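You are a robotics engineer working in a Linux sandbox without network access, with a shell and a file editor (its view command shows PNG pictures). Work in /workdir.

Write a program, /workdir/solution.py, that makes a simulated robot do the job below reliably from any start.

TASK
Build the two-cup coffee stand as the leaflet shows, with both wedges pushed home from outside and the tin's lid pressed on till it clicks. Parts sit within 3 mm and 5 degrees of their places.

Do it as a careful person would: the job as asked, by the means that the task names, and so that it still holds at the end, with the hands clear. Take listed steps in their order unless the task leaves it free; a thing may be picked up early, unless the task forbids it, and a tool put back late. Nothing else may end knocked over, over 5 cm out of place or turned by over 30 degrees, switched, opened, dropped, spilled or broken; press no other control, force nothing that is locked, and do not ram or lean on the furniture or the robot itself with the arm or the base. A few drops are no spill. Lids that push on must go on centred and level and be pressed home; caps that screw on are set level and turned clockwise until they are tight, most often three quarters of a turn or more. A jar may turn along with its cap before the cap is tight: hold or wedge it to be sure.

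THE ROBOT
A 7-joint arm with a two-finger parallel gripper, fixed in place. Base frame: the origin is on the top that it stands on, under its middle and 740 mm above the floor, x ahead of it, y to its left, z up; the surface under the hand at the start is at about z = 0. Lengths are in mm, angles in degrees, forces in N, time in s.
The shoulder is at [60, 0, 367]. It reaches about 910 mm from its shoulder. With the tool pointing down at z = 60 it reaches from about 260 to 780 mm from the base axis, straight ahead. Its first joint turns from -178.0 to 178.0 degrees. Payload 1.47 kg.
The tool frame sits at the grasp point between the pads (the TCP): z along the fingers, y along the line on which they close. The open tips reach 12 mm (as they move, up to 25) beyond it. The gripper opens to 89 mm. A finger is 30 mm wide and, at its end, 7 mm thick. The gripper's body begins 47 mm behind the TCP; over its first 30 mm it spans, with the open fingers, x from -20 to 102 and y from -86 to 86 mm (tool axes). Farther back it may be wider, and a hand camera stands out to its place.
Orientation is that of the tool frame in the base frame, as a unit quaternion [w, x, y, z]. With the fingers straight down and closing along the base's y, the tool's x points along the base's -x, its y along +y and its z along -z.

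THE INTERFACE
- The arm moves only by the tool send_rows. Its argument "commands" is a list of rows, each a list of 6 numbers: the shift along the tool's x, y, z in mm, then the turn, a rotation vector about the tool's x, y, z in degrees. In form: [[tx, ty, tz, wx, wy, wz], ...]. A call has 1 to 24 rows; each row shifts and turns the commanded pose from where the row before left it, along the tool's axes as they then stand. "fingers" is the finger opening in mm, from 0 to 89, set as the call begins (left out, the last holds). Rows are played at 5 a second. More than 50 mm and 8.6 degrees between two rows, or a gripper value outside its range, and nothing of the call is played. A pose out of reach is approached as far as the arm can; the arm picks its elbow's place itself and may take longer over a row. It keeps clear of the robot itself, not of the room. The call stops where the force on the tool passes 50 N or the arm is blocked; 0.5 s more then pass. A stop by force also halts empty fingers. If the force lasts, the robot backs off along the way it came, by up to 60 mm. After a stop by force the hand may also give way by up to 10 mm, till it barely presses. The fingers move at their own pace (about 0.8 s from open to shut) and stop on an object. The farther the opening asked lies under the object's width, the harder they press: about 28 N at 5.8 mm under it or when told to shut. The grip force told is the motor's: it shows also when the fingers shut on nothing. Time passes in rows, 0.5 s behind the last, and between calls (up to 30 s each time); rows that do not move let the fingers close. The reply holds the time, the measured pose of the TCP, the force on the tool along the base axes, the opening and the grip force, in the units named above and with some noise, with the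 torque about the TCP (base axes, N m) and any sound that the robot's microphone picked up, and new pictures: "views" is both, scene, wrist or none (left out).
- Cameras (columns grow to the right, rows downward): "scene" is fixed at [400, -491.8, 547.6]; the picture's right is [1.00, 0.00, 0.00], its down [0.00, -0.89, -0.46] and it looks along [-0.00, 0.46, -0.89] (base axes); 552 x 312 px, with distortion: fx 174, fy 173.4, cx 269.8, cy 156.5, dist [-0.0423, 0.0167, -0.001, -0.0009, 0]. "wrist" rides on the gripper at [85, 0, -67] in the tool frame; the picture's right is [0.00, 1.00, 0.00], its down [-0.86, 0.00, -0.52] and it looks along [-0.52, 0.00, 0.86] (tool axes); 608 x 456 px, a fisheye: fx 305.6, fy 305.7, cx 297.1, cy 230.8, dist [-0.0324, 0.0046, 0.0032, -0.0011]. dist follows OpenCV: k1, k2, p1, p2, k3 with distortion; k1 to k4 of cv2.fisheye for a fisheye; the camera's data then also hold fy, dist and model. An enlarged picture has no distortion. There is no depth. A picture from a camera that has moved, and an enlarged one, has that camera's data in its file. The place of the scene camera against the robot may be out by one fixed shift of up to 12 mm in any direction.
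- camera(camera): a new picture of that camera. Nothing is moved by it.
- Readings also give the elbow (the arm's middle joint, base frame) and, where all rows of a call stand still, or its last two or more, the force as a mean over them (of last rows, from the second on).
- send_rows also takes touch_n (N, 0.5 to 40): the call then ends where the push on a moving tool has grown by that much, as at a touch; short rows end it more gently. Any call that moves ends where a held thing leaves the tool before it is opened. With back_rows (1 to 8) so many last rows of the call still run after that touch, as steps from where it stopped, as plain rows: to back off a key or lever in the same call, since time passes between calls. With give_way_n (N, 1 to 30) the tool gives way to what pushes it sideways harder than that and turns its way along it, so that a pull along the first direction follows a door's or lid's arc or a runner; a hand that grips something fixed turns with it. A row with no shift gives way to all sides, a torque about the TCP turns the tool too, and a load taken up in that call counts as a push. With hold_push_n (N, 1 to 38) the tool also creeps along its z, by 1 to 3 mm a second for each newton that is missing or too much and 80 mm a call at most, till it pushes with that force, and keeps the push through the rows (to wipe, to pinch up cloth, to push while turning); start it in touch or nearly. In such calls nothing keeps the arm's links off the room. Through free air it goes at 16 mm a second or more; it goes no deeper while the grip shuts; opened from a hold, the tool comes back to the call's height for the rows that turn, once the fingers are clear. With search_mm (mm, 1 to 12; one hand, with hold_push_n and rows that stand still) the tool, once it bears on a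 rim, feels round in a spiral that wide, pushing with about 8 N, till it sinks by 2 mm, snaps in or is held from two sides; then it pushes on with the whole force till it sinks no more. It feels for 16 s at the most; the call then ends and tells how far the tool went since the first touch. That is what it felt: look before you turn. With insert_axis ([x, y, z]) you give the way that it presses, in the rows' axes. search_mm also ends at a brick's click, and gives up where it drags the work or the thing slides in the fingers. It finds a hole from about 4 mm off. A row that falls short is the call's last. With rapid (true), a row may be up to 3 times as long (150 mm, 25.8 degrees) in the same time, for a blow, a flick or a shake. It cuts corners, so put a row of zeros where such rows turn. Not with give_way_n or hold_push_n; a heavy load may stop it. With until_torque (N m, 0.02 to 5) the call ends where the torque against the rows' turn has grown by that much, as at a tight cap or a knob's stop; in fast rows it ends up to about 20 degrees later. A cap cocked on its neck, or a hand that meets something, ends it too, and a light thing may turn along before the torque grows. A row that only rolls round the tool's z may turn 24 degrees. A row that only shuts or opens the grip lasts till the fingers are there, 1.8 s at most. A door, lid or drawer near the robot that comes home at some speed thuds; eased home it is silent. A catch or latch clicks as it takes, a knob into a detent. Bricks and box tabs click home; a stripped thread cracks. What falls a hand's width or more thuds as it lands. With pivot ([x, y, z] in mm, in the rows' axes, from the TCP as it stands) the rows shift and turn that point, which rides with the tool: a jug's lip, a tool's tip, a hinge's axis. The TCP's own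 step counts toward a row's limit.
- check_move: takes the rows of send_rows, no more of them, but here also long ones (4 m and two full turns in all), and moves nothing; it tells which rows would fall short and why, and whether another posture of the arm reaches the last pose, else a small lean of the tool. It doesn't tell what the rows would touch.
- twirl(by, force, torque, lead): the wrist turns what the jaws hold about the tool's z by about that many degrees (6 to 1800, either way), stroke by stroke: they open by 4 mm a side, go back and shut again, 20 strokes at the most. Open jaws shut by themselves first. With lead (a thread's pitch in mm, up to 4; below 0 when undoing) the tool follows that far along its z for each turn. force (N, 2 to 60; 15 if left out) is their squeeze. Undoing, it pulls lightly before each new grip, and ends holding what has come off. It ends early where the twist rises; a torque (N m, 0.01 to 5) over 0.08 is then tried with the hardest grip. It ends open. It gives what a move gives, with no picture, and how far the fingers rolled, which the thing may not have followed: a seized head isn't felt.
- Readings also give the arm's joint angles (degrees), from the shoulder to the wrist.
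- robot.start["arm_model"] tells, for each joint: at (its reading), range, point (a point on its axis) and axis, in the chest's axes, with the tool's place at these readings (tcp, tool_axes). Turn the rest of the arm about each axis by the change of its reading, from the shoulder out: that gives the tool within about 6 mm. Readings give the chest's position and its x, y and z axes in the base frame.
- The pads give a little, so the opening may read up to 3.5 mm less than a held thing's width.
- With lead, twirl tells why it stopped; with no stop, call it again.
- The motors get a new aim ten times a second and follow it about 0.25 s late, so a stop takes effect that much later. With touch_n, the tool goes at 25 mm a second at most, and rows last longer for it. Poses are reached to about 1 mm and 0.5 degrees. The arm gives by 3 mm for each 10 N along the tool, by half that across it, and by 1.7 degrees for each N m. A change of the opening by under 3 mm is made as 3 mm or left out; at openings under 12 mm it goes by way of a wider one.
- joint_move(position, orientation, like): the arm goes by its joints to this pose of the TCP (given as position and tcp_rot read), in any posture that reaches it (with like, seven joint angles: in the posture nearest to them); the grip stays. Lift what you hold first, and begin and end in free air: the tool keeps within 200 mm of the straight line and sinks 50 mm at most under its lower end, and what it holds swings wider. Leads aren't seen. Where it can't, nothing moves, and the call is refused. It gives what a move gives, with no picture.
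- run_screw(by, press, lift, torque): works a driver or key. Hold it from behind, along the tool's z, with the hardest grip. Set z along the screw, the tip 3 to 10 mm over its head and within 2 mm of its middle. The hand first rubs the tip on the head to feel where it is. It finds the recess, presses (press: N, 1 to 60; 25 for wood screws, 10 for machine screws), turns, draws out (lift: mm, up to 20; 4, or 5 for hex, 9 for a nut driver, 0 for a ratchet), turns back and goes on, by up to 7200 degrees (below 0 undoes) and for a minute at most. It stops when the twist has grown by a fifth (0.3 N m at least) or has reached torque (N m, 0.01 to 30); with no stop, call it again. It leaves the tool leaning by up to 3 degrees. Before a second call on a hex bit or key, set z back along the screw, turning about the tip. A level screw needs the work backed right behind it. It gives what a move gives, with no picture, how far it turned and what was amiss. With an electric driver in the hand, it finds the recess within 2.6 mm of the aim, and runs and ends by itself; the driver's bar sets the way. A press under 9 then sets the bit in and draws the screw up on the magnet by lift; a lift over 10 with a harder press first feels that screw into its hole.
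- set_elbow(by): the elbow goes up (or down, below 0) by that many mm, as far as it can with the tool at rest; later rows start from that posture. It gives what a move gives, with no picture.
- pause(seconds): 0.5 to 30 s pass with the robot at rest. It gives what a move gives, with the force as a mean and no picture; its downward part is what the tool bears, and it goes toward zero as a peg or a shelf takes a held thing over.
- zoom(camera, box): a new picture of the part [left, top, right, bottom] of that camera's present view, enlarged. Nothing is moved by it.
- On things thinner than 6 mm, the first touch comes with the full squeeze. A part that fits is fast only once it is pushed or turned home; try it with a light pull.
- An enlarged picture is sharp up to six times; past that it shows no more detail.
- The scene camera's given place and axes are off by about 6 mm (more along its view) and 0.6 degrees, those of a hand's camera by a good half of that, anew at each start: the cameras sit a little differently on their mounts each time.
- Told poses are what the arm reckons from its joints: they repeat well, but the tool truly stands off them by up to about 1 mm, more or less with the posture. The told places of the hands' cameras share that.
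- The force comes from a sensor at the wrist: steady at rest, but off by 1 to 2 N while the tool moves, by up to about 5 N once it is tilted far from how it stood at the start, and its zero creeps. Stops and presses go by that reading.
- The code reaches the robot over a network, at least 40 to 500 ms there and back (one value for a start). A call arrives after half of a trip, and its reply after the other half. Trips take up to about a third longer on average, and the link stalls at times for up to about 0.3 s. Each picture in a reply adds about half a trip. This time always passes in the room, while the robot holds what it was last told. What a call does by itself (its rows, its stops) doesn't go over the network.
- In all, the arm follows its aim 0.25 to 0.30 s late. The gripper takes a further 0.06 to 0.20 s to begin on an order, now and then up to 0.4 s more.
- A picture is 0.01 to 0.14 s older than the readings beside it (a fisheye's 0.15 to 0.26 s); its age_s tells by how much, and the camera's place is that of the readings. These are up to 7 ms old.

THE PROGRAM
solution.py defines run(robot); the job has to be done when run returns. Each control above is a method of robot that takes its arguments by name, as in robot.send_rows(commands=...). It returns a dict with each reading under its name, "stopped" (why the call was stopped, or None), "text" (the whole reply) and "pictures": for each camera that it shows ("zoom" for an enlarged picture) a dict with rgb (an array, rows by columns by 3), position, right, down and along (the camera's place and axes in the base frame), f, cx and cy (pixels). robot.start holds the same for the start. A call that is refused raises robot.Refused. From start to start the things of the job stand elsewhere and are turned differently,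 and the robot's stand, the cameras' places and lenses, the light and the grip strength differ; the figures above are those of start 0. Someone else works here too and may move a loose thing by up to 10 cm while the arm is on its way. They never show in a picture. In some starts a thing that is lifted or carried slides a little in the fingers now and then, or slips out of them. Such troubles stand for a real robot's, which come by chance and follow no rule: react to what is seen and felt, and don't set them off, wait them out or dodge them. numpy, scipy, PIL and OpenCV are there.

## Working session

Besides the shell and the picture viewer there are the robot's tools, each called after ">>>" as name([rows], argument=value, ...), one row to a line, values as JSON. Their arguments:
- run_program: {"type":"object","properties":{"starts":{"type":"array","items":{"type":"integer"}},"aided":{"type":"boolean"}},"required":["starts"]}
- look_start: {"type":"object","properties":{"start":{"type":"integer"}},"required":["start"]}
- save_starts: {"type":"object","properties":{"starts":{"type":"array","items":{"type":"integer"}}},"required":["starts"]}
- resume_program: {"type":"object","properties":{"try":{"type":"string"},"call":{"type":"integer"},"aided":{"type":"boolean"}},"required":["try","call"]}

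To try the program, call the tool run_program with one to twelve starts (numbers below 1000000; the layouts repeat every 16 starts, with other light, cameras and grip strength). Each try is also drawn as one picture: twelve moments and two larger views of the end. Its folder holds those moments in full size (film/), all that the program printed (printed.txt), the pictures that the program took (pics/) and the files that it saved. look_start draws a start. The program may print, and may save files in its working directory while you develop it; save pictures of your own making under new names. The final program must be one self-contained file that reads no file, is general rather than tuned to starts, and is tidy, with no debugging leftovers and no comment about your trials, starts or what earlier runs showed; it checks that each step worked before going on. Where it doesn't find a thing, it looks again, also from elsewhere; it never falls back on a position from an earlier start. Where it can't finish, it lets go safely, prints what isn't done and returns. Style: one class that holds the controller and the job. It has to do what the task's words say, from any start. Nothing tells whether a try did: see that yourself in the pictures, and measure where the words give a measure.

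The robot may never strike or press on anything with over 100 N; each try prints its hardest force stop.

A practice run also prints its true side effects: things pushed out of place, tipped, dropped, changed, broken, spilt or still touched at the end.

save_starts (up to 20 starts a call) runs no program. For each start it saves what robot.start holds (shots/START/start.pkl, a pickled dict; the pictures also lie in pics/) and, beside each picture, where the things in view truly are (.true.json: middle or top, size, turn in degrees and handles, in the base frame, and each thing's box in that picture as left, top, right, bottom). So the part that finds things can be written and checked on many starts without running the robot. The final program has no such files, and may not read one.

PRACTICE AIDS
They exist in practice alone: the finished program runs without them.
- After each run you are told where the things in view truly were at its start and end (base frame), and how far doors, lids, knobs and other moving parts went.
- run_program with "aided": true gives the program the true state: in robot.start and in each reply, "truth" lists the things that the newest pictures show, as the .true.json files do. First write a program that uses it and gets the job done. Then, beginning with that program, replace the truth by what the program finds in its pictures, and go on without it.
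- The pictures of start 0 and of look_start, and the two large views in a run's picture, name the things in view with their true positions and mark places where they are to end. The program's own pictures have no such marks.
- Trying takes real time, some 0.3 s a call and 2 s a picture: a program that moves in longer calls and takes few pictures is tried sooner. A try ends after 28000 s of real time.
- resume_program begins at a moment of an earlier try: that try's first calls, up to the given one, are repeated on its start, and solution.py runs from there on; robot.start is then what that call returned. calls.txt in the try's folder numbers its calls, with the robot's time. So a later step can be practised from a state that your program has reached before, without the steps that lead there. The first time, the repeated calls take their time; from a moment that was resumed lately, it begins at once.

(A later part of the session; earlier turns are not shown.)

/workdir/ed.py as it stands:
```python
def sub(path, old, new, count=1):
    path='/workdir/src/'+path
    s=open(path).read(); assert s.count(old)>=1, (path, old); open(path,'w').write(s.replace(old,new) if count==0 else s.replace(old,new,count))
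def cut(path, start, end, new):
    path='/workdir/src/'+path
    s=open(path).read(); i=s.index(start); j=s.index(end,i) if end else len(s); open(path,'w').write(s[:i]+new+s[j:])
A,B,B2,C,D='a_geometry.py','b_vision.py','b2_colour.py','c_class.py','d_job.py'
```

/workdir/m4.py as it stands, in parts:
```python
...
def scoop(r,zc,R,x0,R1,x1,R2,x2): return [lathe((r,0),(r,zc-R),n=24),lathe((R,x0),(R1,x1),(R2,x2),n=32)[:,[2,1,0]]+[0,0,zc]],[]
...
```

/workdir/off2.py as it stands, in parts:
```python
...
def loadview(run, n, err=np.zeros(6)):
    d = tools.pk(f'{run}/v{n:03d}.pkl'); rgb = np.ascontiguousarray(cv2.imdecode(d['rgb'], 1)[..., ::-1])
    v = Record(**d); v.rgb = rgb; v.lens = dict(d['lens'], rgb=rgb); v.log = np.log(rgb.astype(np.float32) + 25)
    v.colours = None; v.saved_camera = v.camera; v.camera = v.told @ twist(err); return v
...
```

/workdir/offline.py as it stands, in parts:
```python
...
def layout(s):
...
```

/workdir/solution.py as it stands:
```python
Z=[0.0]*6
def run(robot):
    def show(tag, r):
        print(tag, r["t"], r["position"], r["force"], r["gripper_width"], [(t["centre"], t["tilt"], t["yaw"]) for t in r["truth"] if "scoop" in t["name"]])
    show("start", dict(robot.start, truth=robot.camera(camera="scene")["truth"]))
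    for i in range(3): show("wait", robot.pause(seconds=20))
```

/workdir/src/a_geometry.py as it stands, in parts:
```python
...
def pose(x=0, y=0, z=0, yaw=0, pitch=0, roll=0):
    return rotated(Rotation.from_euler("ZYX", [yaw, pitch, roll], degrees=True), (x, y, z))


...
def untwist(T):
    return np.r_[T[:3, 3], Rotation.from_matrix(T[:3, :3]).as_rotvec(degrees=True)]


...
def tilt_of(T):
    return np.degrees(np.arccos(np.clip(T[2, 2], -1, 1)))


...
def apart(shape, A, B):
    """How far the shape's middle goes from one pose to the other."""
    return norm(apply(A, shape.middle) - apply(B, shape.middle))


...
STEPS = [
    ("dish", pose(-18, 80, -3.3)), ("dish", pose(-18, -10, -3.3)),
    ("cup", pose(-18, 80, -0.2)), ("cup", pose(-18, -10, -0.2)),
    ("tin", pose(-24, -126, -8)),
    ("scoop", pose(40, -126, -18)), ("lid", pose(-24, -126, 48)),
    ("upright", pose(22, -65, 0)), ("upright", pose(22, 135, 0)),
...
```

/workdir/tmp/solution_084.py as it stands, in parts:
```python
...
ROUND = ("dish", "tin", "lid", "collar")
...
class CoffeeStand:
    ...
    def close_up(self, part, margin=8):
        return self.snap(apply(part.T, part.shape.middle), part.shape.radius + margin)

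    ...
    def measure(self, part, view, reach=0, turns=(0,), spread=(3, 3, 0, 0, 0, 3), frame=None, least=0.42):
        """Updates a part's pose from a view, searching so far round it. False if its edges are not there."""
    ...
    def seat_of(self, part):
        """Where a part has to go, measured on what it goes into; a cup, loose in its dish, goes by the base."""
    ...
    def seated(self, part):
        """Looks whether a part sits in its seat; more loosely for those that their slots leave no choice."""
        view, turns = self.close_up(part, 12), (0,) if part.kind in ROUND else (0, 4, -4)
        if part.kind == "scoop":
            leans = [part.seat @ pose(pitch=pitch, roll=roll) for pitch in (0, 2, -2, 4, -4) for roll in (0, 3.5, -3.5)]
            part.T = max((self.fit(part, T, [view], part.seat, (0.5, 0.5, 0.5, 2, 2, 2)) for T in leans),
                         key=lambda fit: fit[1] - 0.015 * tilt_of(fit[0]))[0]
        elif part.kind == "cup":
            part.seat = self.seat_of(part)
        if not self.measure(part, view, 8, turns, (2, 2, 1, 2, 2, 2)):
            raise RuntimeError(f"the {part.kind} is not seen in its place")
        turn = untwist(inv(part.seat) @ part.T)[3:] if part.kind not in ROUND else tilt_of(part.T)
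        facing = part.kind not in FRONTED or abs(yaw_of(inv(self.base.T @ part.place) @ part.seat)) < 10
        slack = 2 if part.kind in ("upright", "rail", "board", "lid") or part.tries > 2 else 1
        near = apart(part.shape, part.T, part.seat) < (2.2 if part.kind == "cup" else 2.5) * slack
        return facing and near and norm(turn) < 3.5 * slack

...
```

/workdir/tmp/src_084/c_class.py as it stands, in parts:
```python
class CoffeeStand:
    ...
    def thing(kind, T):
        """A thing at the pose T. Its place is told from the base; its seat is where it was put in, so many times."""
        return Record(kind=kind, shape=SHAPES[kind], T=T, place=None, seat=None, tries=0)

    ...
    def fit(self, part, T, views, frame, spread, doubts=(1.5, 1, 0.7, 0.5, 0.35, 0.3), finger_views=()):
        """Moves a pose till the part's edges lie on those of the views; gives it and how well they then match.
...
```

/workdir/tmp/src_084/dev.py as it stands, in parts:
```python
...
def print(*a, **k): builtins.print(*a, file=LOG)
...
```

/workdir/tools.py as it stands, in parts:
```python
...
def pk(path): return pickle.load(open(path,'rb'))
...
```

```bash
cd /workdir && cat mk.sh; cat src/dev.py | head -120; cat src/dev_run.py; cat tmp/seat_test.py; cat off2.py | head -60
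```

```text
#!/bin/bash
# usage: mk.sh 'RESUME=None;STOP=99;...' [files]
cd /workdir/src
{ cat a_geometry.py b_vision.py b2_colour.py c_class.py d_job.py; echo; echo "RESUME=None;STOP=99;VERBOSE=0;SAVE=1;LAYOUT=0;WATCH=None;DROPS={};SEED=0;PERTURB={}"; echo "$1"
python - "$1" <<'P'
import sys,pickle,re,numpy as np
RESUME=None; exec(sys.argv[1])
if RESUME:
    S={}
    for run,call in RESUME if isinstance(RESUME,list) else [RESUME]:
        t=float(re.search(rf'call {call} t ([\d.]+)',open(f'/workdir/runs/{run}/log.txt').read())[1])
        S[t]=((run,call),open(f'/workdir/runs/{run}/state{call}.pkl','rb').read())
    print('STATES =',S)
    w=pickle.load(open('/workdir/shots/0/start.pkl','rb'))['pictures']['wrist']
    print('LENS =',{k:np.array(v).tolist() for k,v in w.items() if k!='rgb'})
P
cat dev.py ${2:-dev_run.py}; } > ../solution.py
python -m py_compile ../solution.py


import pickle, os, time, traceback, builtins
LOG = open("log.txt", "w", buffering=1)
def print(*a, **k): builtins.print(*a, file=LOG)
np.set_printoptions(precision=2, suppress=True, linewidth=220)
NAMES = {"dish": "drip dish", "cup": "enamel cup", "upright": "stand upright", "wedge": "locking wedge", "collar": "brass collar",
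         "sock": "flannel coffee sock", "rail": "name rail", "board": "stand top board", "crest": "painted crest", "scoop": "wooden coffee scoop"}


def six(T):
    return np.r_[T[:3, 3], Rotation.from_matrix(T[:3, :3]).as_euler("ZYX", degrees=True)]


class Spy:
    def __init__(s, robot):
        s.r = robot; s.start = robot.start; s.Refused = robot.Refused; s.n = RESUME[1] if RESUME else 0; s.truth = None

    def __getattr__(s, name):
        def call(**k):
            if WATCH and name == "send_rows": k["views"] = "scene"
            try: rep = getattr(s.r, name)(**k)
            except s.Refused as e:
                print("   REFUSED", name, str(e)[:150], np.round(k.get("position", 0)), np.round(k.get("like", 0))); raise
            finally: s.n += 1
            if rep.get("truth") and rep.get("pictures"): s.truth = rep["truth"]
            extra = {a: b for a, b in rep.items() if a not in ("stopped", "text", "t", "position", "tcp_rot", "force", "moment", "gripper_width", "finger_force", "joint angles", "elbow", "chest position", "chest axes", "pictures", "truth", "mean force", "stops so far", "joints allow a turn about the tool's z of")}
            if name == "check_move":
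                if "short" in rep["text"]: print("   check:", rep["text"][:250], list(rep))
            elif "position" in rep and (VERBOSE or rep["stopped"] or extra or "hold_push_n" in k):
                opts = {a: b for a, b in k.items() if a in ("touch_n", "hold_push_n", "search_mm", "fingers")}
                print(f"   #{s.n} t{rep['t']} {name[:5]} {opts} p{rep['position']} F{rep['force']} w{rep['gripper_width']}/{rep['finger_force']} q{np.round(rep['joint angles']).astype(int).tolist()}", (rep["stopped"] or "")[:75], {a: b for a, b in extra.items() if not a.startswith("stopped")} or "")
            if WATCH and name == "send_rows": print("      watch", rep["t"], rep["position"], [(t["centre"], t["tilt"], t["yaw"]) for t in rep["truth"] if WATCH in t["name"]])
            return rep
        return call


class Dev(CoffeeStand):
    count = 0

    def snap(self, *a, **k):
        v = super().snap(*a, **k)
        self.count += 1; v.number = self.count
        if SAVE:
            d = dict(vars(v)); d.pop("log"); d.pop("colours", 0); d["lens"] = {a: b for a, b in v.lens.items() if a != "rgb"}
            d["rgb"] = cv2.imencode(".jpg", v.rgb[..., ::-1], [cv2.IMWRITE_JPEG_QUALITY, 97, cv2.IMWRITE_JPEG_SAMPLING_FACTOR, cv2.IMWRITE_JPEG_SAMPLING_FACTOR_444])[1]
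            d["things"] = [(t.kind, t.T, t.place) for t in self.things]; d["held"] = bool(self.held); d["truth"] = self.robot.truth
            pickle.dump(d, open(f"v{self.count:03d}.pkl", "wb"))
        return v

    def true(self, part, T):
        """error of the bbox centre against the nearest true thing of that kind"""
        name = NAMES.get(part.kind, part.kind)
        L = [t for t in self.robot.truth or [] if t["name"].endswith(name) or t["name"].split()[-1] == part.kind]
        if not L: return ""
        c = apply(T, part.shape.middle); t = min(L, key=lambda t: norm(t["centre"] - c))
        return f" TRUE{(t['centre'] - c).round(1)} y{'' if part.kind in ROUND else round(wrap(t['yaw'] + (0 if part.kind == 'wedge' else 90) - yaw_of(T)))} t{t['tilt']}/{tilt_of(T):.0f}"

    def draw(self, part, view, was, T, ok, share, **extra):
        if SAVE:
            im = np.ascontiguousarray((255 * (view.rgb / 255.) ** 0.7).astype(np.uint8)[..., ::-1])
            P = outline(part.shape, T, view, self.blockers(part, view))[0]
            for uv in project(view.lens, view.camera, apply(T, P)):
                cv2.circle(im, tuple(int(x * 16) for x in uv), 14, (0, 255, 0) if ok else (255, 0, 255), -1, cv2.LINE_AA, 4)
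            cv2.putText(im, f"v{view.number} {part.kind} {share:.2f}", (5, 22), 0, 0.7, (0, 255, 255), 2)
            cv2.imwrite(f"f{view.number:03d}{part.kind}.jpg", im)
            pickle.dump(dict(kind=part.kind, was=was, T=T, index=([t is part for t in self.things]+[True]).index(True), **extra), open(f"f{view.number:03d}{part.kind}.pkl", "wb"))

    def measure(self, part, view, *a, **k):
        was = part.T
        ok = super().measure(part, view, *a, **k)
        T = self.last_fit.T
        print(f" v{view.number} {part.kind} {'ok' if ok else 'MISS'} {self.last_fit.share:.2f} at {six(T).round(1)} d {untwist(inv(was) @ T).round(1)}{self.true(part, T)}")
        self.draw(part, view, was, T, ok, self.last_fit.share, a=a, k=k)
        return ok

    def measure_held(self):
        r = super().measure_held(); L, part = self.last_fit, self.held.part
        print(f" v{L.view.number} held {part.kind} {L.first:.2f} {r:.2f} at {six(L.T).round(1)} d {untwist(inv(L.pads) @ L.T @ inv(L.expected) @ L.pads).round(1)}{self.true(part, L.T)}")
        self.draw(part, L.view, L.expected, L.T, True, r, grip=self.held.grip)
        return r

    def choose_grip(self, part, *a, **k):
        g = super().choose_grip(part, *a, **k)
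        if g is None: print(" NO GRIP", part.kind, six(part.T)); return g
        print(f" grip {part.kind} #{g.number} lean {g.lean} yaw {wrap(yaw_of(part.T @ g.T) + 180):.0f} spin {g.spin} room {self.grip_room(g, part.T @ g.T, self.others(part)):.1f}")
        return g

    def free_spot(self, part, *a):
        t = time.process_time(); T = super().free_spot(part, *a); print(" spot", six(T), round(time.process_time() - t, 1)); return T

    def calibrate(self):
        was = six(self.base.T); ok = super().calibrate(); print(" cal", self.camera_error, six(self.base.T), round(self.last_fit.share, 2), "from", was); return ok

    def press(self, *a, **k):
        if self.held: print("  before press", six(inv(a[1]) @ self.held.part.T))
        r = super().press(*a, **k)
        
        if self.held: print("  after press", six(inv(a[1]) @ self.held.part.T))
        return r

    def checkpoint(self, name):
        state = {a: b for a, b in vars(self).items() if a not in ("robot", "reply", "fisheye", "last_fit")}
        every = self.things + self.surroundings
        for t in every: t.shape = None
        pickle.dump(state, open(f"state{self.robot.n}.pkl", "wb"))
        for t in every: t.shape = SHAPES[t.kind]
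        print(f"== {name}: call {self.robot.n} t {self.reply['t']} cpu {time.process_time():.0f}")

    def find_again(self, part, near, stood=True):
        print("FIND AGAIN", part.kind, six(part.T), "near", near); super().find_again(part, near, stood); print("FOUND", six(part.T))

    def make_out(self, part, point, ways, reach, anyhow=False):
        was, t = part.T, time.process_time()
        score, T = r = super().make_out(part, point, ways, reach, anyhow); L = self.last_fit
        T = was if T is None else T
        print(f" make_out v{[v.number for v in L.views]} {part.kind} at {point.round()} {len(ways)} -> {score:.2f} {six(T).round(1)} {self.true(part, T)} cpu {time.process_time() - t:.0f}")
        for v in L.views: self.draw(part, v, was, T, score > 0.5, score, point=point)
        return r


    def lift(self, part):
        super().lift(part)
        if part.kind in PERTURB: self.held.T = self.held.T @ pose(*PERTURB.pop(part.kind))
        if part.kind in DROPS and (self.held.grip.spin is not None):
            share, height = DROPS.pop(part.kind)
            seat = self.base.T @ part.place
            if share:
                goal = self.aim.copy(); goal[:2, 3] += share * (seat - part.T)[:2, 3]
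                top = max([120] + [highest(t.shape, t.T) for t in self.others(part) if norm(apply(t.T, t.shape.middle)[:2] - goal[:2, 3]) < t.shape.radius + 110])
                goal[2, 3] = top + height + self.hang(goal)
                self.travel(self.within_reach(goal))
            else:
                self.go(raised(self.aim, height - 30))
            print("TEST DROP", part.kind, round(share, 2), six(part.T))
            self.note(self.robot.send_rows(commands=[[0.0] * 6] * 2, fingers=float(min(89, self.width + 12))))
            self.note(self.robot.send_rows(commands=[[0.0] * 6] * 6))
            self.fingers(0)

    def build(self):
        global DROPS
        if RESUME:
            vars(self).update(pickle.loads(STATE))
            for t in self.things + self.surroundings: t.shape = SHAPES[t.kind]
            self.note(self.robot.start); self.aim = self.aim if norm(self.aim - self.tool) < 3 and norm((self.aim - self.tool)[:3, :3]) < 0.05 else self.tool
        else:
            self.survey(); self.next = 0
            for t in self.things[1:]: print("  thing", t.kind, np.r_[apply(t.T, t.shape.middle), yaw_of(t.T)].round(1))
        if isinstance(DROPS, list):
            rng = np.random.default_rng(int(abs(self.camera_error[0]) * 1e5) + SEED)
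            DROPS = {str(rng.choice(k.split("|"))): (rng.uniform(0.1, 0.6) * (rng.random() < 0.6), rng.uniform(5, 40)) for k in DROPS}; print("DROPS", DROPS)
        todo = [(k, p) for k, p in STEPS[:2]] + [("clear", None)] + STEPS[2:] + [("review", None)]
        while self.next < min(len(todo), STOP):
            kind, place = todo[self.next]
            self.fingers(self.width)
            self.checkpoint(f"{self.next} {kind}")
            if kind == "clear": self.clear_wedges()
            elif kind == "review": self.review("scoop", "lid", "crest", "sock")
            else:
                if kind in ("tin", "board"): self.review("cup")
                try: self.install(kind, place)
                except RuntimeError as e:
                    print("GAVE UP", kind, e); builtins.print("gave up", kind, str(e)[:60])
                    if kind not in ("scoop", "crest", "sock", "lid", "rail", "cup", "wedge", "collar"): self.withdraw(); raise
                    self.withdraw()
                    for t in self.things:
                        if t.place is place: t.kind_failed = True
            self.next += 1
        self.withdraw()
        self.checkpoint("end")


def run(robot):
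    global RESUME, STATE
    if RESUME:
        RESUME, STATE = STATES[min(STATES, key=lambda t: abs(t - robot.start["t"]))]
    spy = Spy(robot)
    if RESUME:
        spy.start = dict(robot.start, pictures={"wrist": dict(LENS, rgb=np.zeros((456, 608, 3), np.uint8))})
    d = Dev(spy)
    try: d.build()
    except Exception as e:
        print(traceback.format_exc()); builtins.print("FAILED at", getattr(d, "next", None), spy.n, repr(e)[:150])
import sys; sys.path.insert(0,'/workdir')
from off2 import *
c = layout(0)
for run in sys.argv[1:]:
    run='runs/'+run; n=0; tt=0
    for f in sorted(glob.glob(run+'/f*.pkl')):
        d = tools.pk(f)
        k = d.get('k') or {}
        if 'frame' not in k: continue
        num = int(os.path.basename(f)[1:4])
        v = loadview(run, num); v.camera = v.saved_camera
        c.things = [c.thing(a, T) for a, T, p in v.things]; c.held = v.held or None
        part = c.things[d['index']]
        res = []
        for reach in (0, 5):
            part.T = d['was']; t=time.time()
            c.measure(part, v, reach, spread=(1,1,0,0,0,0.1), frame=k['frame'], least=0.4)
            res.append((c.last_fit.share, apply(c.last_fit.T @ inv(d['was']), k['frame'][:3,3]) - k['frame'][:3,3]))
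        n+=1; tt+=time.time()-t
        if norm(res[0][1]-res[1][1]) > 0.15 or 0 < res[1][0] < 0.55:
            print(run, num, d['kind'], 'local %.2f'%res[0][0], res[0][1][:2], 'search %.2f'%res[1][0], res[1][1][:2])
    print(run, n, 'views', round(tt/n,2), 's each')
from offline import *
def loadview(run, n, err=np.zeros(6)):
    d = tools.pk(f'{run}/v{n:03d}.pkl'); rgb = np.ascontiguousarray(cv2.imdecode(d['rgb'], 1)[..., ::-1])
    v = Record(**d); v.rgb = rgb; v.lens = dict(d['lens'], rgb=rgb); v.log = np.log(rgb.astype(np.float32) + 25)
    v.colours = None; v.saved_camera = v.camera; v.camera = v.told @ twist(err); return v
def overlay(c, part, T, view, col=(0,255,0), im=None):
    if im is None: im = np.ascontiguousarray(tools.gam(view.rgb))
    P = outline(part.shape, T, view, c.blockers(part, view))[0]
    for uv in project(view.lens, view.camera, apply(T, P)):
        cv2.circle(im, tuple(int(x * 16) for x in uv), 11, col, -1, cv2.LINE_AA, 4)
    return im
```

```bash
cd /workdir && ls runs | awk -F_ '{print $1}' | sort | uniq -c | awk '{printf "%s:%s ", $2,$1}'; echo; for d in runs/07[0-9]_* runs/08*; do n=$(ls $d | grep -c '^v[0-9]*.pkl'); s=$(ls $d | grep -c 'scoop.pkl'); echo -n "$(basename $d):$n/$s "; done; cat src/dev_x1.py; cat final.py
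```

```text
002:1 003:1 004:1 005:1 006:1 007:1 008:1 009:1 010:1 011:1 012:1 013:1 014:1 015:1 016:1 017:1 018:1 019:1 020:1 021:1 022:1 023:1 024:1 025:12 026:3 027:3 028:1 029:10 030:1 031:1 032:10 033:1 034:6 035:6 036:1 037:1 038:3 039:6 040:6 041:3 042:4 043:4 044:6 045:6 046:1 047:1 048:1 049:1 050:6 051:6 052:1 053:6 054:1 055:1 056:1 057:1 058:1 059:4 060:3 061:6 062:1 063:3 064:12 065:1 066:1 067:1 068:8 069:1 070:1 071:1 072:12 073:1 074:2 075:2 076:1 077:8 078:1 079:1 080:1 081:1 082:1 083:1 084:12 085:1 086:1 
070_start71:188/0 071_start74:40/0 072_start101:0/0 072_start78:0/0 072_start79:0/0 072_start80:0/0 072_start81:0/0 072_start82:0/0 072_start83:0/0 072_start84:0/0 072_start86:0/0 072_start87:0/0 072_start88:0/0 072_start89:0/0 073_start88:80/0 074_start53:174/12 074_start88:160/5 075_start53:170/9 075_start88:172/8 076_start88:6/0 077_start73:165/5 077_start88:170/9 077_start90:217/5 077_start91:162/5 077_start92:160/5 077_start93:167/13 077_start94:199/5 077_start95:234/5 078_start94:0/0 079_start94:0/0 080_start94:0/0 081_start90:0/0 082_start94:67/1 083_start94:56/1 084_start100:0/0 084_start102:0/0 084_start103:0/0 084_start104:0/0 084_start105:0/0 084_start106:0/0 084_start107:0/0 084_start108:0/0 084_start96:0/0 084_start97:0/0 084_start98:0/0 084_start99:0/0 085_start100:0/0 086_start100:0/0 

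def run(robot):
    global WATCH
    spy = Spy(robot)
    spy.start = dict(robot.start, pictures={"wrist": dict(LENS, rgb=np.zeros((456, 608, 3), np.uint8))})
    d = Dev(spy)
    vars(d).update(pickle.loads(STATE))
    for t in d.things + d.surroundings: t.shape = SHAPES[t.kind]
    part = [t for t in d.things if t.kind == "scoop"][0]
    part.place = STEPS[5][1]
    d.pick(part)
    grip = d.held.grip
    d.put(part)
    WATCH = "scoop"
    d.send([[0.0] * 6] * 5)
    T = part.seat @ grip.T
    d.fingers(50)
    d.go(T)
    def wait(n, **k): d.send([[0.0] * 6] * n, **k)
    for variant in ["old", "gentle", "cage", "old", "gentle", "cage", "gentle-", "gentle+", "old+", "cage", "old-", "gentle"]:
        print("VARIANT", variant)
        dx = -1 if variant[-1] == "-" else 1 if variant[-1] == "+" else 0
        d.go(shifted(T, [dx, 0, 0]))
        if variant != "cage":
            d.fingers(0); print("  w", d.width)
        if variant.startswith("old"): d.fingers(23)
        if variant.startswith("gentle"): wait(6, fingers=d.width + 3); print("  w", d.width)
        if variant == "cage": wait(2, fingers=24); wait(6, fingers=19.5); print("  w", d.width)
        wait(3, fingers=44); wait(1); wait(1); wait(8)
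"""Makes solution.py from the sources, without the development hooks."""
import re
s=''.join(open(f'/workdir/src/{f}').read() for f in ('a_geometry.py','b_vision.py','b2_colour.py','c_class.py','d_job.py','z_run.py'))
s=re.sub(r'^ *self\.last_fit = .*\n','',s,flags=re.M)
s=s.replace('        first = best\n','').replace('        self.report(part)\n','')
assert 'last_fit' not in s and 'PRESS' not in s and 'report' not in s
open('/workdir/solution.py','w').write(s)
```

```bash
cd /workdir && for d in runs/06[48]_* runs/07[02457]_*; do [ -f $d/log.txt ] && { echo "## $(basename $d)"; grep -E "^ v[0-9]+ scoop" $d/log.txt | awk '{ if ($0 ~ /at \[ *3[45][0-9]\./) print }' | sed -E 's/ +/ /g' | cut -c1-140; }; done | head -150; grep -n "def report" -A6 src/*.py; grep -n "def apart" -A10 src/*.py; grep -n "def settled" -A22 src/*.py
```

```text
## 068_start71
 v76 scoop ok 0.84 at [ 355.3 -380.7 10.4 -1.3 -0.6 -1.4] d [ 0.9 -3.1 0.6 -1.6 -1. -0.8]
 v147 scoop ok 0.78 at [ 354.6 -379.9 10.4 -0.4 -0.6 -1.4] d [-1.4 -0.4 0. 0. -0. 1. ]
## 068_start72
 v82 scoop ok 0.84 at [ 355.2 -378.1 10.1 -0.7 -0.7 -0.3] d [ 0.4 -1.1 0.2 -0.6 -0.2 0.1]
 v168 scoop ok 0.85 at [ 355.6 -377.3 10.1 -0.1 -0.7 -0.3] d [-0.1 0.1 0. 0. -0. 0.6]
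## 068_start73
 v84 scoop ok 0.95 at [ 354.6 -377.3 9.8 -3.6 -0.5 -0.1] d [ 0. -0.7 -0.1 -0.4 0.2 -2.5]
 v85 scoop ok 0.94 at [ 354.5 -377.3 9.8 -2.9 -0.5 -0.1] d [-0. -0.1 0. 0. -0. 0.7]
 v86 scoop ok 0.99 at [ 354.6 -378.1 9.8 -2.7 -0.5 -0.1] d [ 0.1 -0.8 -0. 0. -0. 0.2]
 v89 scoop ok 0.92 at [ 354.8 -377.1 9.8 -3.8 -0.3 0.4] d [ 0. -0.8 -0. -0.4 0.2 -2.5]
 v90 scoop ok 0.92 at [ 354.5 -376.9 9.8 -3.2 -0.3 0.4] d [-0.3 0.2 0. 0. 0. 0.7]
 v91 scoop ok 0.97 at [ 354.6 -377.8 9.8 -3.1 -0.3 0.4] d [ 0.2 -0.9 0. 0. 0. 0.1]
 v94 scoop ok 0.94 at [ 354.5 -378.2 9.9 -3.4 1.2 -0.7] d [ 0. -1.8 0.2 -0.9 -0.2 -3.3]
 v189 scoop ok 0.88 at [ 351.9 -377.6 9.9 -3.1 1.2 -0.7] d [-3.4 0.5 -0.1 -0. -0. 0.4]
## 068_start74
 v67 scoop ok 0.84 at [ 356.3 -377.4 10. -0.4 -0.7 0.1] d [ 0.4 -0.8 0.2 -0.4 -0.2 0.1]
 v141 scoop ok 0.90 at [ 356.5 -376.9 10. -0.3 -0.7 0.1] d [-0.6 0.5 0. 0. 0. 0.1]
## 068_start75
 v81 scoop ok 0.91 at [ 354.2 -378.8 9.9 -3.2 -0.2 -0.3] d [ 0.3 -1.2 0. -0.7 -0.4 -3.1]
 v165 scoop ok 0.90 at [ 353.8 -377.8 9.9 -0.7 -0.2 -0.3] d [-1.8 -0.1 0. 0. -0. 2.5]
## 068_start76
 v67 scoop ok 0.84 at [ 355.7 -377.4 10.1 -1. -0.9 -0.1] d [ 0.3 -1.1 0.2 -0.6 -0.2 -0. ]
 v141 scoop ok 0.86 at [ 356. -376. 10.1 -0.5 -0.9 -0.1] d [ 0.6 1.8 -0. 0. -0. 0.5]
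## 068_start77
 v111 scoop ok 0.87 at [ 355.5 -379.6 10.2 -1.2 -0.6 -1.5] d [ 0.3 -2.7 0.4 -1.4 -0.2 -0. ]
 v182 scoop ok 0.92 at [ 355.6 -379.1 10.2 -0.1 -0.6 -1.5] d [-0.8 -0.3 0. 0. -0. 1.1]
## 068_start85
 v75 scoop ok 0.89 at [ 355.5 -277.5 10. -2.1 -0.2 -0.1] d [ 0.3 -1.5 0.2 -0.8 -0.2 -0.4]
 v179 scoop ok 0.95 at [ 355.7 -276.3 10. -0.2 -0.2 -0.1] d [-0.3 0.9 0. 0. -0. 1.9]
## 070_start71
## 074_start53
 v71 scoop ok 0.82 at [ 355. -277. 10. 0.3 1.1 2.9] d [-0.2 -1.5 0.2 -0.8 0.1 -0. ] TRUE[-1.6 0.9 -1.3] y0 t4/3
 v72 scoop ok 0.79 at [ 354.1 -277.8 10. -2.3 1.1 2.9] d [-0.8 -0.8 0. 0. -0.1 -2.6] TRUE[-0.6 1.9 -1.3] y2 t4/3
 v73 scoop ok 0.95 at [ 354.9 -278. 10. -2.6 1.1 2.9] d [ 0.7 -0.2 0. 0. -0. -0.3] TRUE[-1.3 2.1 -1.3] y3 t4/3
## 074_start88
 v71 scoop ok 0.84 at [ 355.6 -380.5 10.1 -2.5 -0.3 -1.4] d [ 0.2 -3.1 0.3 -1.6 -0.4 -2.8] TRUE[-0.9 3.2 -1.6] y2 t0/1
 v156 scoop ok 0.85 at [ 355.2 -380.8 10.1 -0.5 -0.3 -1.4] d [-0.1 0.5 0. 0. -0.1 2.3] TRUE[-1.4 2.4 -1.6] y1 t0/1
## 075_start53
 v71 scoop ok 0.87 at [ 354.7 -278.3 10.1 -3.5 0.4 -0.8] d [-0. -2.7 0.4 -1.4 -0.2 -3.5] TRUE[-0.6 1.7 -1.6] y3 t1/1
 v72 scoop ok 0.63 at [ 354.4 -277.7 10.1 -4.9 0.4 -0.8] d [-0.4 0.6 0. 0. 0. -1.4] TRUE[-0.3 1.1 -1.6] y5 t0/1
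 v73 scoop ok 0.77 at [ 354.5 -278.5 10.1 -5. 0.4 -0.8] d [ 0.2 -0.8 -0. 0. 0. -0.2] TRUE[-0.5 2. -1.6] y5 t0/1
 v76 scoop ok 0.83 at [ 355.5 -277.1 10. -2.2 -0.4 -0.2] d [ 0.2 -1.2 0.2 -0.6 -0.1 -0.7] TRUE[-0.7 1. -1.6] y2 t0/0
 v166 scoop ok 0.90 at [ 356.3 -275.3 10. -0.4 -0.4 -0.2] d [ 1.4 0. -0. 0. -0. 1.7] TRUE[-1.5 -0.9 -1.6] y0 t0/0
## 075_start88
 v107 scoop ok 0.91 at [ 355.4 -380.8 10.3 -3.1 1. -2. ] d [-0.1 -3.4 0.4 -1.7 -0.1 -3.4] TRUE[-1. 3. -1.7] y3 t1/2
 v108 scoop ok 0.90 at [ 355.4 -380.7 10.3 -2.7 1. -2. ] d [-0. 0.1 0. -0. -0. 0.4] TRUE[-1. 2.9 -1.7] y3 t1/2
 v109 scoop ok 0.93 at [ 355.9 -380.8 10.3 -2.7 1. -2. ] d [ 0.5 -0. 0. 0. 0. -0. ] TRUE[-1.5 3. -1.7] y3 t1/2
 v112 scoop ok 0.87 at [ 355.5 -378.6 9.8 -2.9 -0. -0.3] d [ 0.1 -1.1 -0. -0.6 -0.4 -3. ] TRUE[-2. 2.5 -1.3] y3 t0/0
## 077_start73
 v83 scoop ok 0.94 at [ 354.6 -377.2 9.8 -1.7 -0.2 -0.1] d [ 0.1 -0.6 0. -0.3 -0.1 -0.2] TRUE[ 0.1 2.2 -1.4] y2 t0/0
 v161 scoop ok 0.89 at [ 354. -376.2 9.8 -0.7 -0.2 -0.1] d [-1.9 1. 0. 0. -0. 0.9] TRUE[-0.4 0.1 -1.4] y1 t0/0
## 077_start88
 v85 scoop ok 0.81 at [ 354.8 -378.5 10. 0.2 3.2 -1.3] d [-0.4 -1.4 0.1 -0.8 0.2 -0. ] TRUE[-1.5 2.2 -1.2] y0 t3/3
 v86 scoop ok 0.85 at [ 354.6 -378.7 10. 0.3 3.2 -1.3] d [-0.2 -0.2 -0. -0. -0. 0.1] TRUE[-1.3 2.3 -1.2] y0 t3/3
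 v87 scoop ok 0.82 at [ 355.3 -378.6 10. 0.2 3.2 -1.3] d [ 0.7 0.1 0. 0. 0. -0.1] TRUE[-2. 2.2 -1.2] y0 t3/3
 v90 scoop ok 0.84 at [ 355.8 -378.2 10.1 -0.5 -0.5 -0.7] d [ 0.3 -1.1 0.3 -0.5 -0.6 -1. ] TRUE[-0.8 1.5 -1.7] y0 t1/1
 v166 scoop ok 0.92 at [ 355. -379.5 10.1 0.1 -0.5 -0.7] d [-2.6 -0. 0. 0. -0. 0.6] TRUE[-0.1 2.7 -1.7] y0 t0/1
## 077_start90
 v73 scoop ok 0.85 at [ 355.4 -378.4 10.1 -2.2 -0.5 -0.7] d [ 0.2 -1.4 0.2 -0.7 -0.1 -0.4] TRUE[-0.4 1.9 -1.6] y2 t0/1
 v213 scoop ok 0.79 at [ 355.5 -377.9 10.1 -0.8 -0.5 -0.7] d [ 0.3 -0.1 -0. 0. -0. 1.4] TRUE[-0.5 1.2 -1.6] y1 t0/1
## 077_start91
 v83 scoop ok 0.89 at [ 354.7 -376.8 10.1 -1.5 -0.8 -0. ] d [ 0.2 -0.9 0.3 -0.4 -0.1 -0.1] TRUE[-0.5 0.8 -1.7] y2 t0/1
 v158 scoop ok 0.96 at [ 355.6 -376.2 10.1 -0.5 -0.8 -0. ] d [ 0.7 0.5 -0. 0. -0. 1.1] TRUE[-0.4 0.2 -1.7] y0 t0/1
## 077_start92
 v73 scoop ok 0.90 at [ 355.8 -379. 10. -3.1 -0.7 -1.2] d [ 0.5 -2.5 0.3 -1.3 -0.6 -2.9] TRUE[-0.6 2. -1.6] y3 t0/1
 v156 scoop ok 0.88 at [ 355.9 -378.1 10. -0.4 -0.7 -1.2] d [-0.7 0.5 0. 0. -0.1 2.8] TRUE[-0.6 1. -1.6] y0 t0/1
## 077_start93
 v78 scoop ok 0.90 at [ 354.7 -379.3 10.1 -3.5 0.2 -0.9] d [ 0.2 -3. 0.3 -1.5 -0.3 -3.5] TRUE[-0.5 2.6 -1.6] y3 t1/1
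 v79 scoop ok 0.89 at [ 354.4 -378.9 10.1 -3.6 0.2 -0.9] d [-0.3 0.4 0. 0. 0. -0.1] TRUE[-0.1 2.2 -1.6] y4 t1/1
 v80 scoop ok 0.95 at [ 354.2 -379.9 10.1 -3.4 0.2 -0.9] d [-0.1 -1. -0. -0. -0. 0.2] TRUE[ 0. 3.2 -1.6] y3 t1/1
 v83 scoop ok 0.90 at [ 354.8 -377.9 9.9 -3.8 0.8 -1. ] d [ 0.1 -1.4 0.1 -0.7 -0.2 -3.7] TRUE[-0.2 2.2 -1.3] y4 t1/1
 v84 scoop ok 0.85 at [ 354.9 -378.2 9.9 -3.7 0.8 -1. ] d [ 0. -0.3 -0. -0. -0. 0.1] TRUE[-0.2 2.5 -1.3] y4 t1/1
 v85 scoop ok 0.93 at [ 354.9 -378.9 9.9 -3.7 0.8 -1. ] d [ 0.1 -0.7 -0. 0. 0. -0. ] TRUE[-0.3 3.1 -1.3] y4 t1/1
 v88 scoop ok 0.79 at [ 354.8 -378.5 10.2 -4.1 2.1 -0.9] d [-0.4 -2. 0.4 -0.7 0.8 -4.3] TRUE[-0.4 1.9 -1.6] y4 t2/2
 v163 scoop ok 0.79 at [ 354.2 -377.6 10.2 -2.9 2.1 -0.9] d [-0.8 0.7 -0. -0. -0. 1.1] TRUE[ 0.1 1. -1.6] y3 t2/2
## 077_start94
 v73 scoop ok 0.91 at [ 355.6 -378.1 10. -2. -0.1 0.1] d [ 0.4 -1.2 0.2 -0.6 -0.4 -1.2] TRUE[-1. 1.3 -1.5] y2 t0/0
 v196 scoop ok 0.88 at [ 354.8 -377. 10. -0.5 -0.1 0.1] d [-1.7 0.6 0. 0. 0. 1.5] TRUE[-0.2 1.1 -1.5] y0 t0/0
## 077_start95
 v88 scoop ok 0.85 at [ 355.6 -378.6 10.2 -1.8 -0.2 -1. ] d [ 0.3 -2.6 0.4 -1.4 -0.2 -0.3] TRUE[-0.9 1.7 -1.7] y2 t0/1
 v231 scoop ok 0.84 at [ 355.3 -377.8 10.2 -0.7 -0.2 -1. ] d [-0.8 0.9 0. 0. -0. 1.1] TRUE[-0.6 0.8 -1.7] y1 t0/1
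src/dev.py:124:    def report(self, part):
src/dev.py-125-        print("  SEATED", part.kind, untwist(inv(part.seat) @ part.T).round(1), "nominal", untwist(inv(self.base.T @ part.place) @ part.T)[:3], [x for x in self.sounds if x])
src/dev.py-126-
src/dev.py-127-    def squeeze_home(self, *a):
src/dev.py-128-        global VERBOSE
src/dev.py-129-        was, VERBOSE = VERBOSE, 1
src/dev.py-130-        try: super().squeeze_home(*a)
src/a_geometry.py:168:def apart(shape, A, B):
src/a_geometry.py-169-    """How far the shape's middle goes from one pose to the other."""
src/a_geometry.py-170-    return norm(apply(A, shape.middle) - apply(B, shape.middle))
src/a_geometry.py-171-
src/a_geometry.py-172-
src/a_geometry.py-173-def contains(thing, point):
src/a_geometry.py-174-    return any(depth_outside(apply(inv(thing.T), [point]), planes)[0] < 0 for planes in thing.shape.planes)
src/a_geometry.py-175-
src/a_geometry.py-176-
src/a_geometry.py-177-def hidden(points, eye, planes, margin):
src/a_geometry.py-178-    """Which points the convex piece, grown by margin, hides from the eye."""
src/a_geometry.py:510:    def settled(i):
src/a_geometry.py-511-        lower = min(i % count, (i - 1) % count, (i + 1) % count, key=heights.__getitem__)
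src/a_geometry.py-512-        return lower if lower == i else settled(lower)
src/a_geometry.py-513-
src/a_geometry.py-514-    options = []
src/a_geometry.py-515-    for i, at in enumerate(poses):
src/a_geometry.py-516-        hand, lean = hand_shape(grip.width), 180 - tilt_of(at @ grip.T)
src/a_geometry.py-517-        drop = max(0, 1.5 - lowest(hand, at @ grip.T), 10 - apply(at @ grip.T, hand.pieces[-3])[:, 2].min())
src/a_geometry.py-518-        tilt = max(tilt_of(poses[settled(i + slack)]) for slack in (-2, 0, 2))
src/a_geometry.py-519-        if lean < 66:
src/a_geometry.py-520-            options.append((tilt + drop + abs(wrap(5 * (i - settled(i)))) / 4 + lean / 10, i, drop))
src/a_geometry.py-521-    cost, i, drop = min(options)
src/a_geometry.py-522-    return raised(poses[i], drop), cost, poses[settled(i)]
src/a_geometry.py-523-
src/a_geometry.py-524-
src/a_geometry.py-525-@lru_cache(None)
src/a_geometry.py-526-def rests(kind):
src/a_geometry.py-527-    """The attitudes in which a kind can lie on a level surface."""
src/a_geometry.py-528-    if kind == "board":
src/a_geometry.py-529-        return [pose()]
src/a_geometry.py-530-    shape, found = SHAPES[kind], []
src/a_geometry.py-531-    hull = ConvexHull(shape.corners).equations
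src/a_geometry.py-532-    heights = -(hull[:, :3] @ shape.centre + hull[:, 3])
--
src/b2_colour.py:145:def settled(kind, T, views):
src/b2_colour.py-146-    """A pose with what the outline of a tin or cup leaves open told by its colour, in views from above.
src/b2_colour.py-147-
src/b2_colour.py-148-    The mouth is the end that shows the grey inside, and a standing cup is turned to where its handle clearly shows.
src/b2_colour.py-149-    """
src/b2_colour.py-150-    def handle_shows(turn):
src/b2_colour.py-151-        return 0.15 * (turn == 0) + sum(weight * tint_at(view, colour, apply(T @ pose(yaw=turn), points))
src/b2_colour.py-152-                                        for view in views for colour, weight, points in LOOKS["cup"]) / len(views)
src/b2_colour.py-153-
src/b2_colour.py-154-    if kind not in ("tin", "cup"):
src/b2_colour.py-155-        return T
src/b2_colour.py-156-    votes, height = 0, highest(SHAPES[kind], pose())
src/b2_colour.py-157-    for view, (z, side) in product(views, ((0, -1), (height, 1))):
src/b2_colour.py-158-        end = apply(T, ring(8, z))
src/b2_colour.py-159-        facing = side * unit(view.camera[:3, 3] - end.mean(0)) @ T[:3, 2]
src/b2_colour.py-160-        votes += max(0, facing - 0.05) * side * (tint_at(view, COLOURS[kind], end) - 0.5)
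src/b2_colour.py-161-    if votes > 0:
src/b2_colour.py-162-        T = T @ pose(z=height, roll=180)
src/b2_colour.py-163-    return T @ pose(yaw=max(range(0, 360, 3), key=handle_shows)) if kind == "cup" and tilt_of(T) < 20 else T
src/b2_colour.py-164-
src/b2_colour.py-165-
src/b2_colour.py-166-def level_under(point, things):
src/b2_colour.py-167-    """The height of the table, or of the flat thing, that lies under a point."""
```

```bash
cd /workdir && cat offline.py | head -40; cat > tmp/scoop_test.py <<'E'
import sys; sys.path.insert(0,'/workdir')
from off2 import *
c = layout(0)
for run in sys.argv[1:]:
    for f in sorted(glob.glob(run+'/f*scoop.pkl')):
        d = tools.pk(f)
        a = d.get('a') or ()
        if not a or not (340 < d['was'][0,3] < 370) or a[0] not in (8, 12): continue
        num = int(os.path.basename(f)[1:4])
        v = loadview(run, num); v.camera = v.saved_camera
        c.things = [c.thing(k, T) for k, T, p in v.things]; c.held = None
        part = c.things[d['index']]
        base = c.things[0]
        seat = base.T @ STEPS[5][1]
        leans = [seat @ pose(pitch=p, roll=r) for p in (0, 2, -2, 4, -4) for r in (0, 3.5, -3.5)]
        T, share = max((c.fit(part, T, [v], seat, (0.5, 0.5, 0.5, 2, 2, 2)) for T in leans), key=lambda fit: fit[1] - 0.015 * tilt_of(fit[0]))
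        tr = [t for t in (v.truth or []) if 'scoop' in t['name']]
        print(os.path.basename(run), num, 'close' if a[0]==8 else 'over ', '%.2f'%share, untwist(inv(seat)@T).round(1), 'apart %.1f'%apart(part.shape,T,seat), [(t['centre'],t['tilt'],t['yaw']) for t in tr])
E
python tmp/scoop_test.py runs/068_* runs/074_* runs/075_* runs/077_*
```

```text
import sys,time,glob,json,pickle,os
src=''.join(open(f'/workdir/src/{f}').read() for f in ('a_geometry.py','b_vision.py','b2_colour.py','c_class.py','d_job.py'))
open('/workdir/tmp/core.py','w').write(src); sys.path.insert(0,'/workdir/tmp')
from core import *
import tools
np.set_printoptions(precision=2,suppress=True,linewidth=200)
def six(T): return np.r_[T[:3, 3], Rotation.from_matrix(T[:3, :3]).as_euler("ZYX", degrees=True)]
def layout(s):
    c=CoffeeStand(Record(start=tools.load(s))); L=100*(s==5); F={}
    for f in glob.glob(f'/workdir/shots/{s}/pics/*.true.json'):
        for t in json.load(open(f))['things']: F[(t['name'],tuple(t['centre']))]=t
    c.base=c.thing('base',pose(315,-250+L,BASE_TOP)); c.things.append(c.base)
    c.things+=[c.thing("parts rack",pose(375,95+L,12)),c.thing("sock rack",pose(460,-585+L,110))]
    c.surroundings.append(c.thing("leaflet and wall",c.things[1].T)); c.clutter=120; c.calibrated=True
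    for t in F.values():
        kind=[k for k in SHAPES if t["name"].split()[-1]==k]
        if not kind or kind[0]=='base': continue
        kind=kind[0]; T=pose(*t["centre"][:2],0,t["yaw"]+(0 if kind=="wedge" else 90))@pose(*(-SHAPES[kind].middle*[1,1,0]))
        T[2,3]={"scoop":5,"upright":22.5,"rail":12,"crest":24.5,"sock":110}.get(kind,0)
        c.things.append(c.thing(kind,T))
    c.map_table(); return c
def take(c,part,out,once=False):
    for _ in range(5):
        try:
            t=time.time(); g=c.choose_grip(part,c.others(part))
            if g is None: raise RuntimeError('no room')
            room=c.grip_room(g,part.T@g.T,c.others(part))
            if g.spin is None:
                T=(c.drag_spot if g.drags else c.free_spot)(part,g,part.T); z=lowest(part.shape,T)
                if tilt_of(part.T)>10:
                    t0=tilt_of(T)
                    if not g.drags: a,_,r=way_down(part.shape,part.T,g); T=T@inv(a)@r
                    out.append(f'<tilt {t0:.0f}>{tilt_of(T):.0f} drop {z:.0f}>')
                part.T=T; out.append(f'{part.kind}[#{g.number} l{g.lean} r{room:.0f}->{part.T[0,3]:.0f},{part.T[1,3]:.0f} {time.time()-t:.0f}s]')
                if once: return True
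            else:
                if g.lean or room<8 or (g.number and part.kind not in ROUND): out.append(f'{part.kind}(#{g.number} l{g.lean} r{room:.0f})')
                part.T=c.base.T@part.place; return True
        except RuntimeError as e:
            out.append(f'!!{e} {part.T[:2,3].round()}'); break
068_start71 76 close 0.74 [ 0.4 -0.  -0.   0.2  0.4 -0.4] apart 0.9 []
068_start71 147 over  0.78 [ 0.1 -0.   0.1  0.6 -0.7 -0.4] apart 0.9 []
068_start72 82 close 0.83 [ 0.6  0.   0.1  0.2 -0.5 -0.7] apart 0.3 []
068_start72 168 over  0.80 [ 0.1 -0.   0.1  0.2 -0.3  0.1] apart 0.3 []
068_start73 84 close 0.92 [ 0.7 -0.   0.   0.2 -0.7 -1. ] apart 0.3 []
068_start73 85 close 0.83 [ 0.5 -0.1 -0.   0.3 -0.4 -1.6] apart 0.5 []
068_start73 89 close 0.92 [ 0.7 -0.   0.   0.8 -0.5 -1.3] apart 1.0 []
068_start73 90 close 0.82 [ 0.3 -0.1 -0.   0.7 -0.1 -1.6] apart 0.9 []
068_start73 94 close 0.96 [-0.  -0.1 -0.1  0.3  1.4 -0.1] apart 1.5 []
068_start73 189 over  0.94 [ 0.  -0.   0.  -0.  -0.7 -0.3] apart 0.7 []
068_start74 67 close 0.83 [ 0.8  0.   0.   0.5 -0.4 -0.4] apart 0.6 []
068_start74 141 over  0.89 [ 0.1 -0.   0.1  0.2 -0.5 -0.1] apart 0.4 []
068_start75 81 close 0.89 [ 0.1 -0.1  0.   0.3  0.1 -0.1] apart 0.5 []
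068_start75 165 over  0.92 [ 0.1 -0.   0.1  0.4 -1.2 -0. ] apart 1.1 []
068_start76 67 close 0.83 [ 0.5 -0.   0.1  0.4 -0.7 -0.8] apart 0.6 []
068_start76 141 over  0.79 [ 0.2  0.   0.1 -0.2 -0.2 -0.2] apart 0.2 []
068_start77 111 close 0.85 [ 0.4 -0.   0.1 -0.  -0.4 -1.1] apart 0.1 []
068_start77 182 over  0.86 [ 0.1 -0.   0.1  0.3 -0.7  0.1] apart 0.7 []
068_start85 75 close 0.92 [ 0.5 -0.1  0.   0.7  0.  -1.6] apart 1.0 []
068_start85 179 over  0.94 [ 0.1 -0.   0.   0.2  0.1  0.1] apart 0.3 []
074_start53 71 close 0.82 [-0.1 -0.1  0.1  3.7  1.   0.3] apart 3.8 [([358.0, -279.0, 66.0], 4, -90.0)]
074_start53 72 close 0.68 [-0.4 -0.   0.1  3.9  0.3 -0.8] apart 4.0 [([358.0, -279.0, 66.0], 4, -90.0)]
074_start88 71 close 0.77 [-0.1 -0.   0.1  0.3 -0.5 -0.9] apart 0.7 [([358.0, -376.0, 66.0], 0, -90.0)]
074_start88 156 over  0.72 [ 0.1 -0.   0.1  0.2 -0.6  0. ] apart 0.5 [([357.0, -377.0, 66.0], 0, -90.0)]
075_start53 71 close 0.86 [-0.2 -0.1 -0.   0.5  0.6 -0. ] apart 0.7 [([358.0, -276.0, 66.0], 1, -90.0)]
075_start53 72 close 0.77 [-0.  -0.1  0.   0.1 -0.1 -0.8] apart 0.2 [([358.0, -276.0, 66.0], 0, -90.0)]
075_start53 76 close 0.80 [ 0.4 -0.1  0.   0.4 -0.2 -1.4] apart 0.6 [([358.0, -276.0, 66.0], 0, -90.0)]
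075_start53 166 over  0.90 [ 0.  -0.   0.1  0.5  0.7 -0.3] apart 0.9 [([358.0, -276.0, 66.0], 0, -90.0)]
075_start88 107 close 0.90 [-0.2 -0.   0.  -0.2  1.2 -0.1] apart 1.1 [([359.0, -376.0, 66.0], 1, -90.0)]
075_start88 108 close 0.87 [-0.2 -0.  -0.  -0.2  1.2  0. ] apart 1.0 [([359.0, -376.0, 66.0], 1, -90.0)]
075_start88 112 close 0.87 [-0.1 -0.1  0.   0.3  0.3 -0.3] apart 0.5 [([357.0, -376.0, 66.0], 0, -90.0)]
077_start73 83 close 0.94 [ 0.6 -0.   0.   0.2 -0.1 -1.5] apart 0.6 [([358.0, -375.0, 66.0], 0, -90.0)]
077_start73 161 over  0.94 [-0.   0.   0.  -0.3 -0.8 -0.3] apart 0.9 [([357.0, -376.0, 66.0], 0, -90.0)]
077_start88 85 close 0.80 [-0.3  0.   0.  -0.5  3.  -0.2] apart 2.8 [([360.0, -375.0, 66.0], 3, -90.0)]
077_start88 86 close 0.81 [-0.1 -0.   0.1 -0.4  2.3 -0.7] apart 2.2 [([360.0, -375.0, 66.0], 3, -90.0)]
077_start88 90 close 0.88 [ 0.1 -0.   0.1 -0.2 -0.4 -1.1] apart 0.3 [([358.0, -376.0, 66.0], 1, -90.0)]
077_start88 166 over  0.79 [ 0.  -0.   0.  -0.1 -1.8  0.2] apart 1.8 [([358.0, -376.0, 66.0], 0, -90.0)]
077_start90 73 close 0.84 [ 0.3 -0.   0.1  0.  -0.4 -1.5] apart 0.2 [([358.0, -376.0, 66.0], 0, -90.0)]
077_start90 213 over  0.77 [ 0.2 -0.   0.1  0.2 -0.2 -0.1] apart 0.2 [([358.0, -376.0, 66.0], 0, -90.0)]
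077_start91 83 close 0.89 [ 0.5 -0.   0.1  0.4 -0.6 -1.3] apart 0.5 [([357.0, -376.0, 66.0], 0, -90.0)]
077_start91 158 over  0.95 [ 0.2 -0.   0.1  0.2 -0.1 -0.2] apart 0.3 [([358.0, -376.0, 66.0], 0, -90.0)]
077_start92 73 close 0.87 [ 0.6 -0.  -0.   0.1 -0.1 -0.3] apart 0.5 [([358.0, -376.0, 66.0], 0, -90.0)]
077_start92 156 over  0.91 [ 0.1 -0.   0.1 -0.  -0.6 -0.1] apart 0.4 [([358.0, -376.0, 66.0], 0, -90.0)]
077_start93 78 close 0.86 [ 0.3 -0.1 -0.   0.6  0.5  0.1] apart 1.1 [([358.0, -376.0, 66.0], 1, -90.0)]
077_start93 79 close 0.90 [ 0.1 -0.1 -0.   0.4  0.5  0.1] apart 0.8 [([358.0, -376.0, 66.0], 1, -90.0)]
077_start93 83 close 0.89 [ 0.2 -0.  -0.  -0.3  1.  -0. ] apart 1.3 [([359.0, -375.0, 66.0], 1, -90.0)]
077_start93 84 close 0.85 [ 0.3 -0.  -0.1 -0.2  1.  -0.1] apart 1.3 [([359.0, -375.0, 66.0], 1, -90.0)]
077_start93 88 close 0.71 [ 0.4 -0.   0.  -0.1  1.3  0.2] apart 1.7 [([360.0, -376.0, 66.0], 2, -90.0)]
077_start93 163 over  0.76 [ 0.1  0.   0.  -0.1  1.4 -0. ] apart 1.5 [([360.0, -376.0, 66.0], 2, -90.0)]
077_start94 73 close 0.81 [ 0.6 -0.1 -0.   0.7  0.2 -1.4] apart 1.2 [([358.0, -377.0, 66.0], 0, -90.0)]
077_start94 196 over  0.90 [ 0.1 -0.   0.1  0.4 -0.6 -0.1] apart 0.6 [([358.0, -376.0, 66.0], 0, -90.0)]
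077_start95 88 close 0.81 [ 0.5 -0.   0.   0.3 -0.1 -1.6] apart 0.6 [([358.0, -376.0, 66.0], 0, -90.0)]
077_start95 231 over  0.86 [ 0.2  0.   0.1 -0.  -0.4 -0.2] apart 0.2 [([358.0, -376.0, 66.0], 0, -90.0)]
```

```bash
cd /workdir && python - <<'E'
from ed import *
sub(D,'''        """Looks whether a part sits in its seat; more loosely for those that their slots leave no choice."""
        view, turns = self.close_up(part, 12), (0,) if part.kind in ROUND else (0, 4, -4)
        if part.kind == "scoop":
            leans = [part.seat @ pose(pitch=pitch, roll=roll) for pitch in (0, 2, -2, 4, -4) for roll in (0, 3.5, -3.5)]
            part.T = max((self.fit(part, T, [view], part.seat, (0.5, 0.5, 0.5, 2, 2, 2)) for T in leans),
                         key=lambda fit: fit[1] - 0.015 * tilt_of(fit[0]))[0]
        elif part.kind == "cup":
            part.seat = self.seat_of(part)
        if not self.measure(part, view, 8, turns, (2, 2, 1, 2, 2, 2)):
''','''        """Looks whether a part sits in its seat; more loosely for those that their slots leave no choice.

        The scoop is first taken to lean about its tip, which is all that its hole allows.
        """
        view, turns, share = self.close_up(part, 12), (0,) if part.kind in ROUND else (0, 4, -4), 0
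        if part.kind == "scoop":
            leans = [part.seat @ pose(pitch=pitch, roll=roll) for pitch in (0, 2, -2, 4, -4) for roll in (0, 3.5, -3.5)]
            part.T, share = max((self.fit(part, T, [view], part.seat, (0.5, 0.5, 0.5, 2, 2, 2)) for T in leans),
                                key=lambda fit: fit[1] - 0.015 * tilt_of(fit[0]))
        elif part.kind == "cup":
            part.seat = self.seat_of(part)
        if share < 0.62 and not self.measure(part, view, 8, turns, (2, 2, 1, 2, 2, 2)):
''')
E
python final.py && awk 'length>120' solution.py; diff solution.py tmp/solution_084.py; python -m py_compile solution.py && wc -l solution.py
```

```text
1805,1809c1805,1806
<         """Looks whether a part sits in its seat; more loosely for those that their slots leave no choice.
< 
<         The scoop is first taken to lean about its tip, which is all that its hole allows.
<         """
<         view, turns, share = self.close_up(part, 12), (0,) if part.kind in ROUND else (0, 4, -4), 0
---
>         """Looks whether a part sits in its seat; more loosely for those that their slots leave no choice."""
>         view, turns = self.close_up(part, 12), (0,) if part.kind in ROUND else (0, 4, -4)
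1812,1813c1809,1810
<             part.T, share = max((self.fit(part, T, [view], part.seat, (0.5, 0.5, 0.5, 2, 2, 2)) for T in leans),
<                                 key=lambda fit: fit[1] - 0.015 * tilt_of(fit[0]))
---
>             part.T = max((self.fit(part, T, [view], part.seat, (0.5, 0.5, 0.5, 2, 2, 2)) for T in leans),
>                          key=lambda fit: fit[1] - 0.015 * tilt_of(fit[0]))[0]
1816c1813
<         if share < 0.62 and not self.measure(part, view, 8, turns, (2, 2, 1, 2, 2, 2)):
---
>         if not self.measure(part, view, 8, turns, (2, 2, 1, 2, 2, 2)):
1963 solution.py
```

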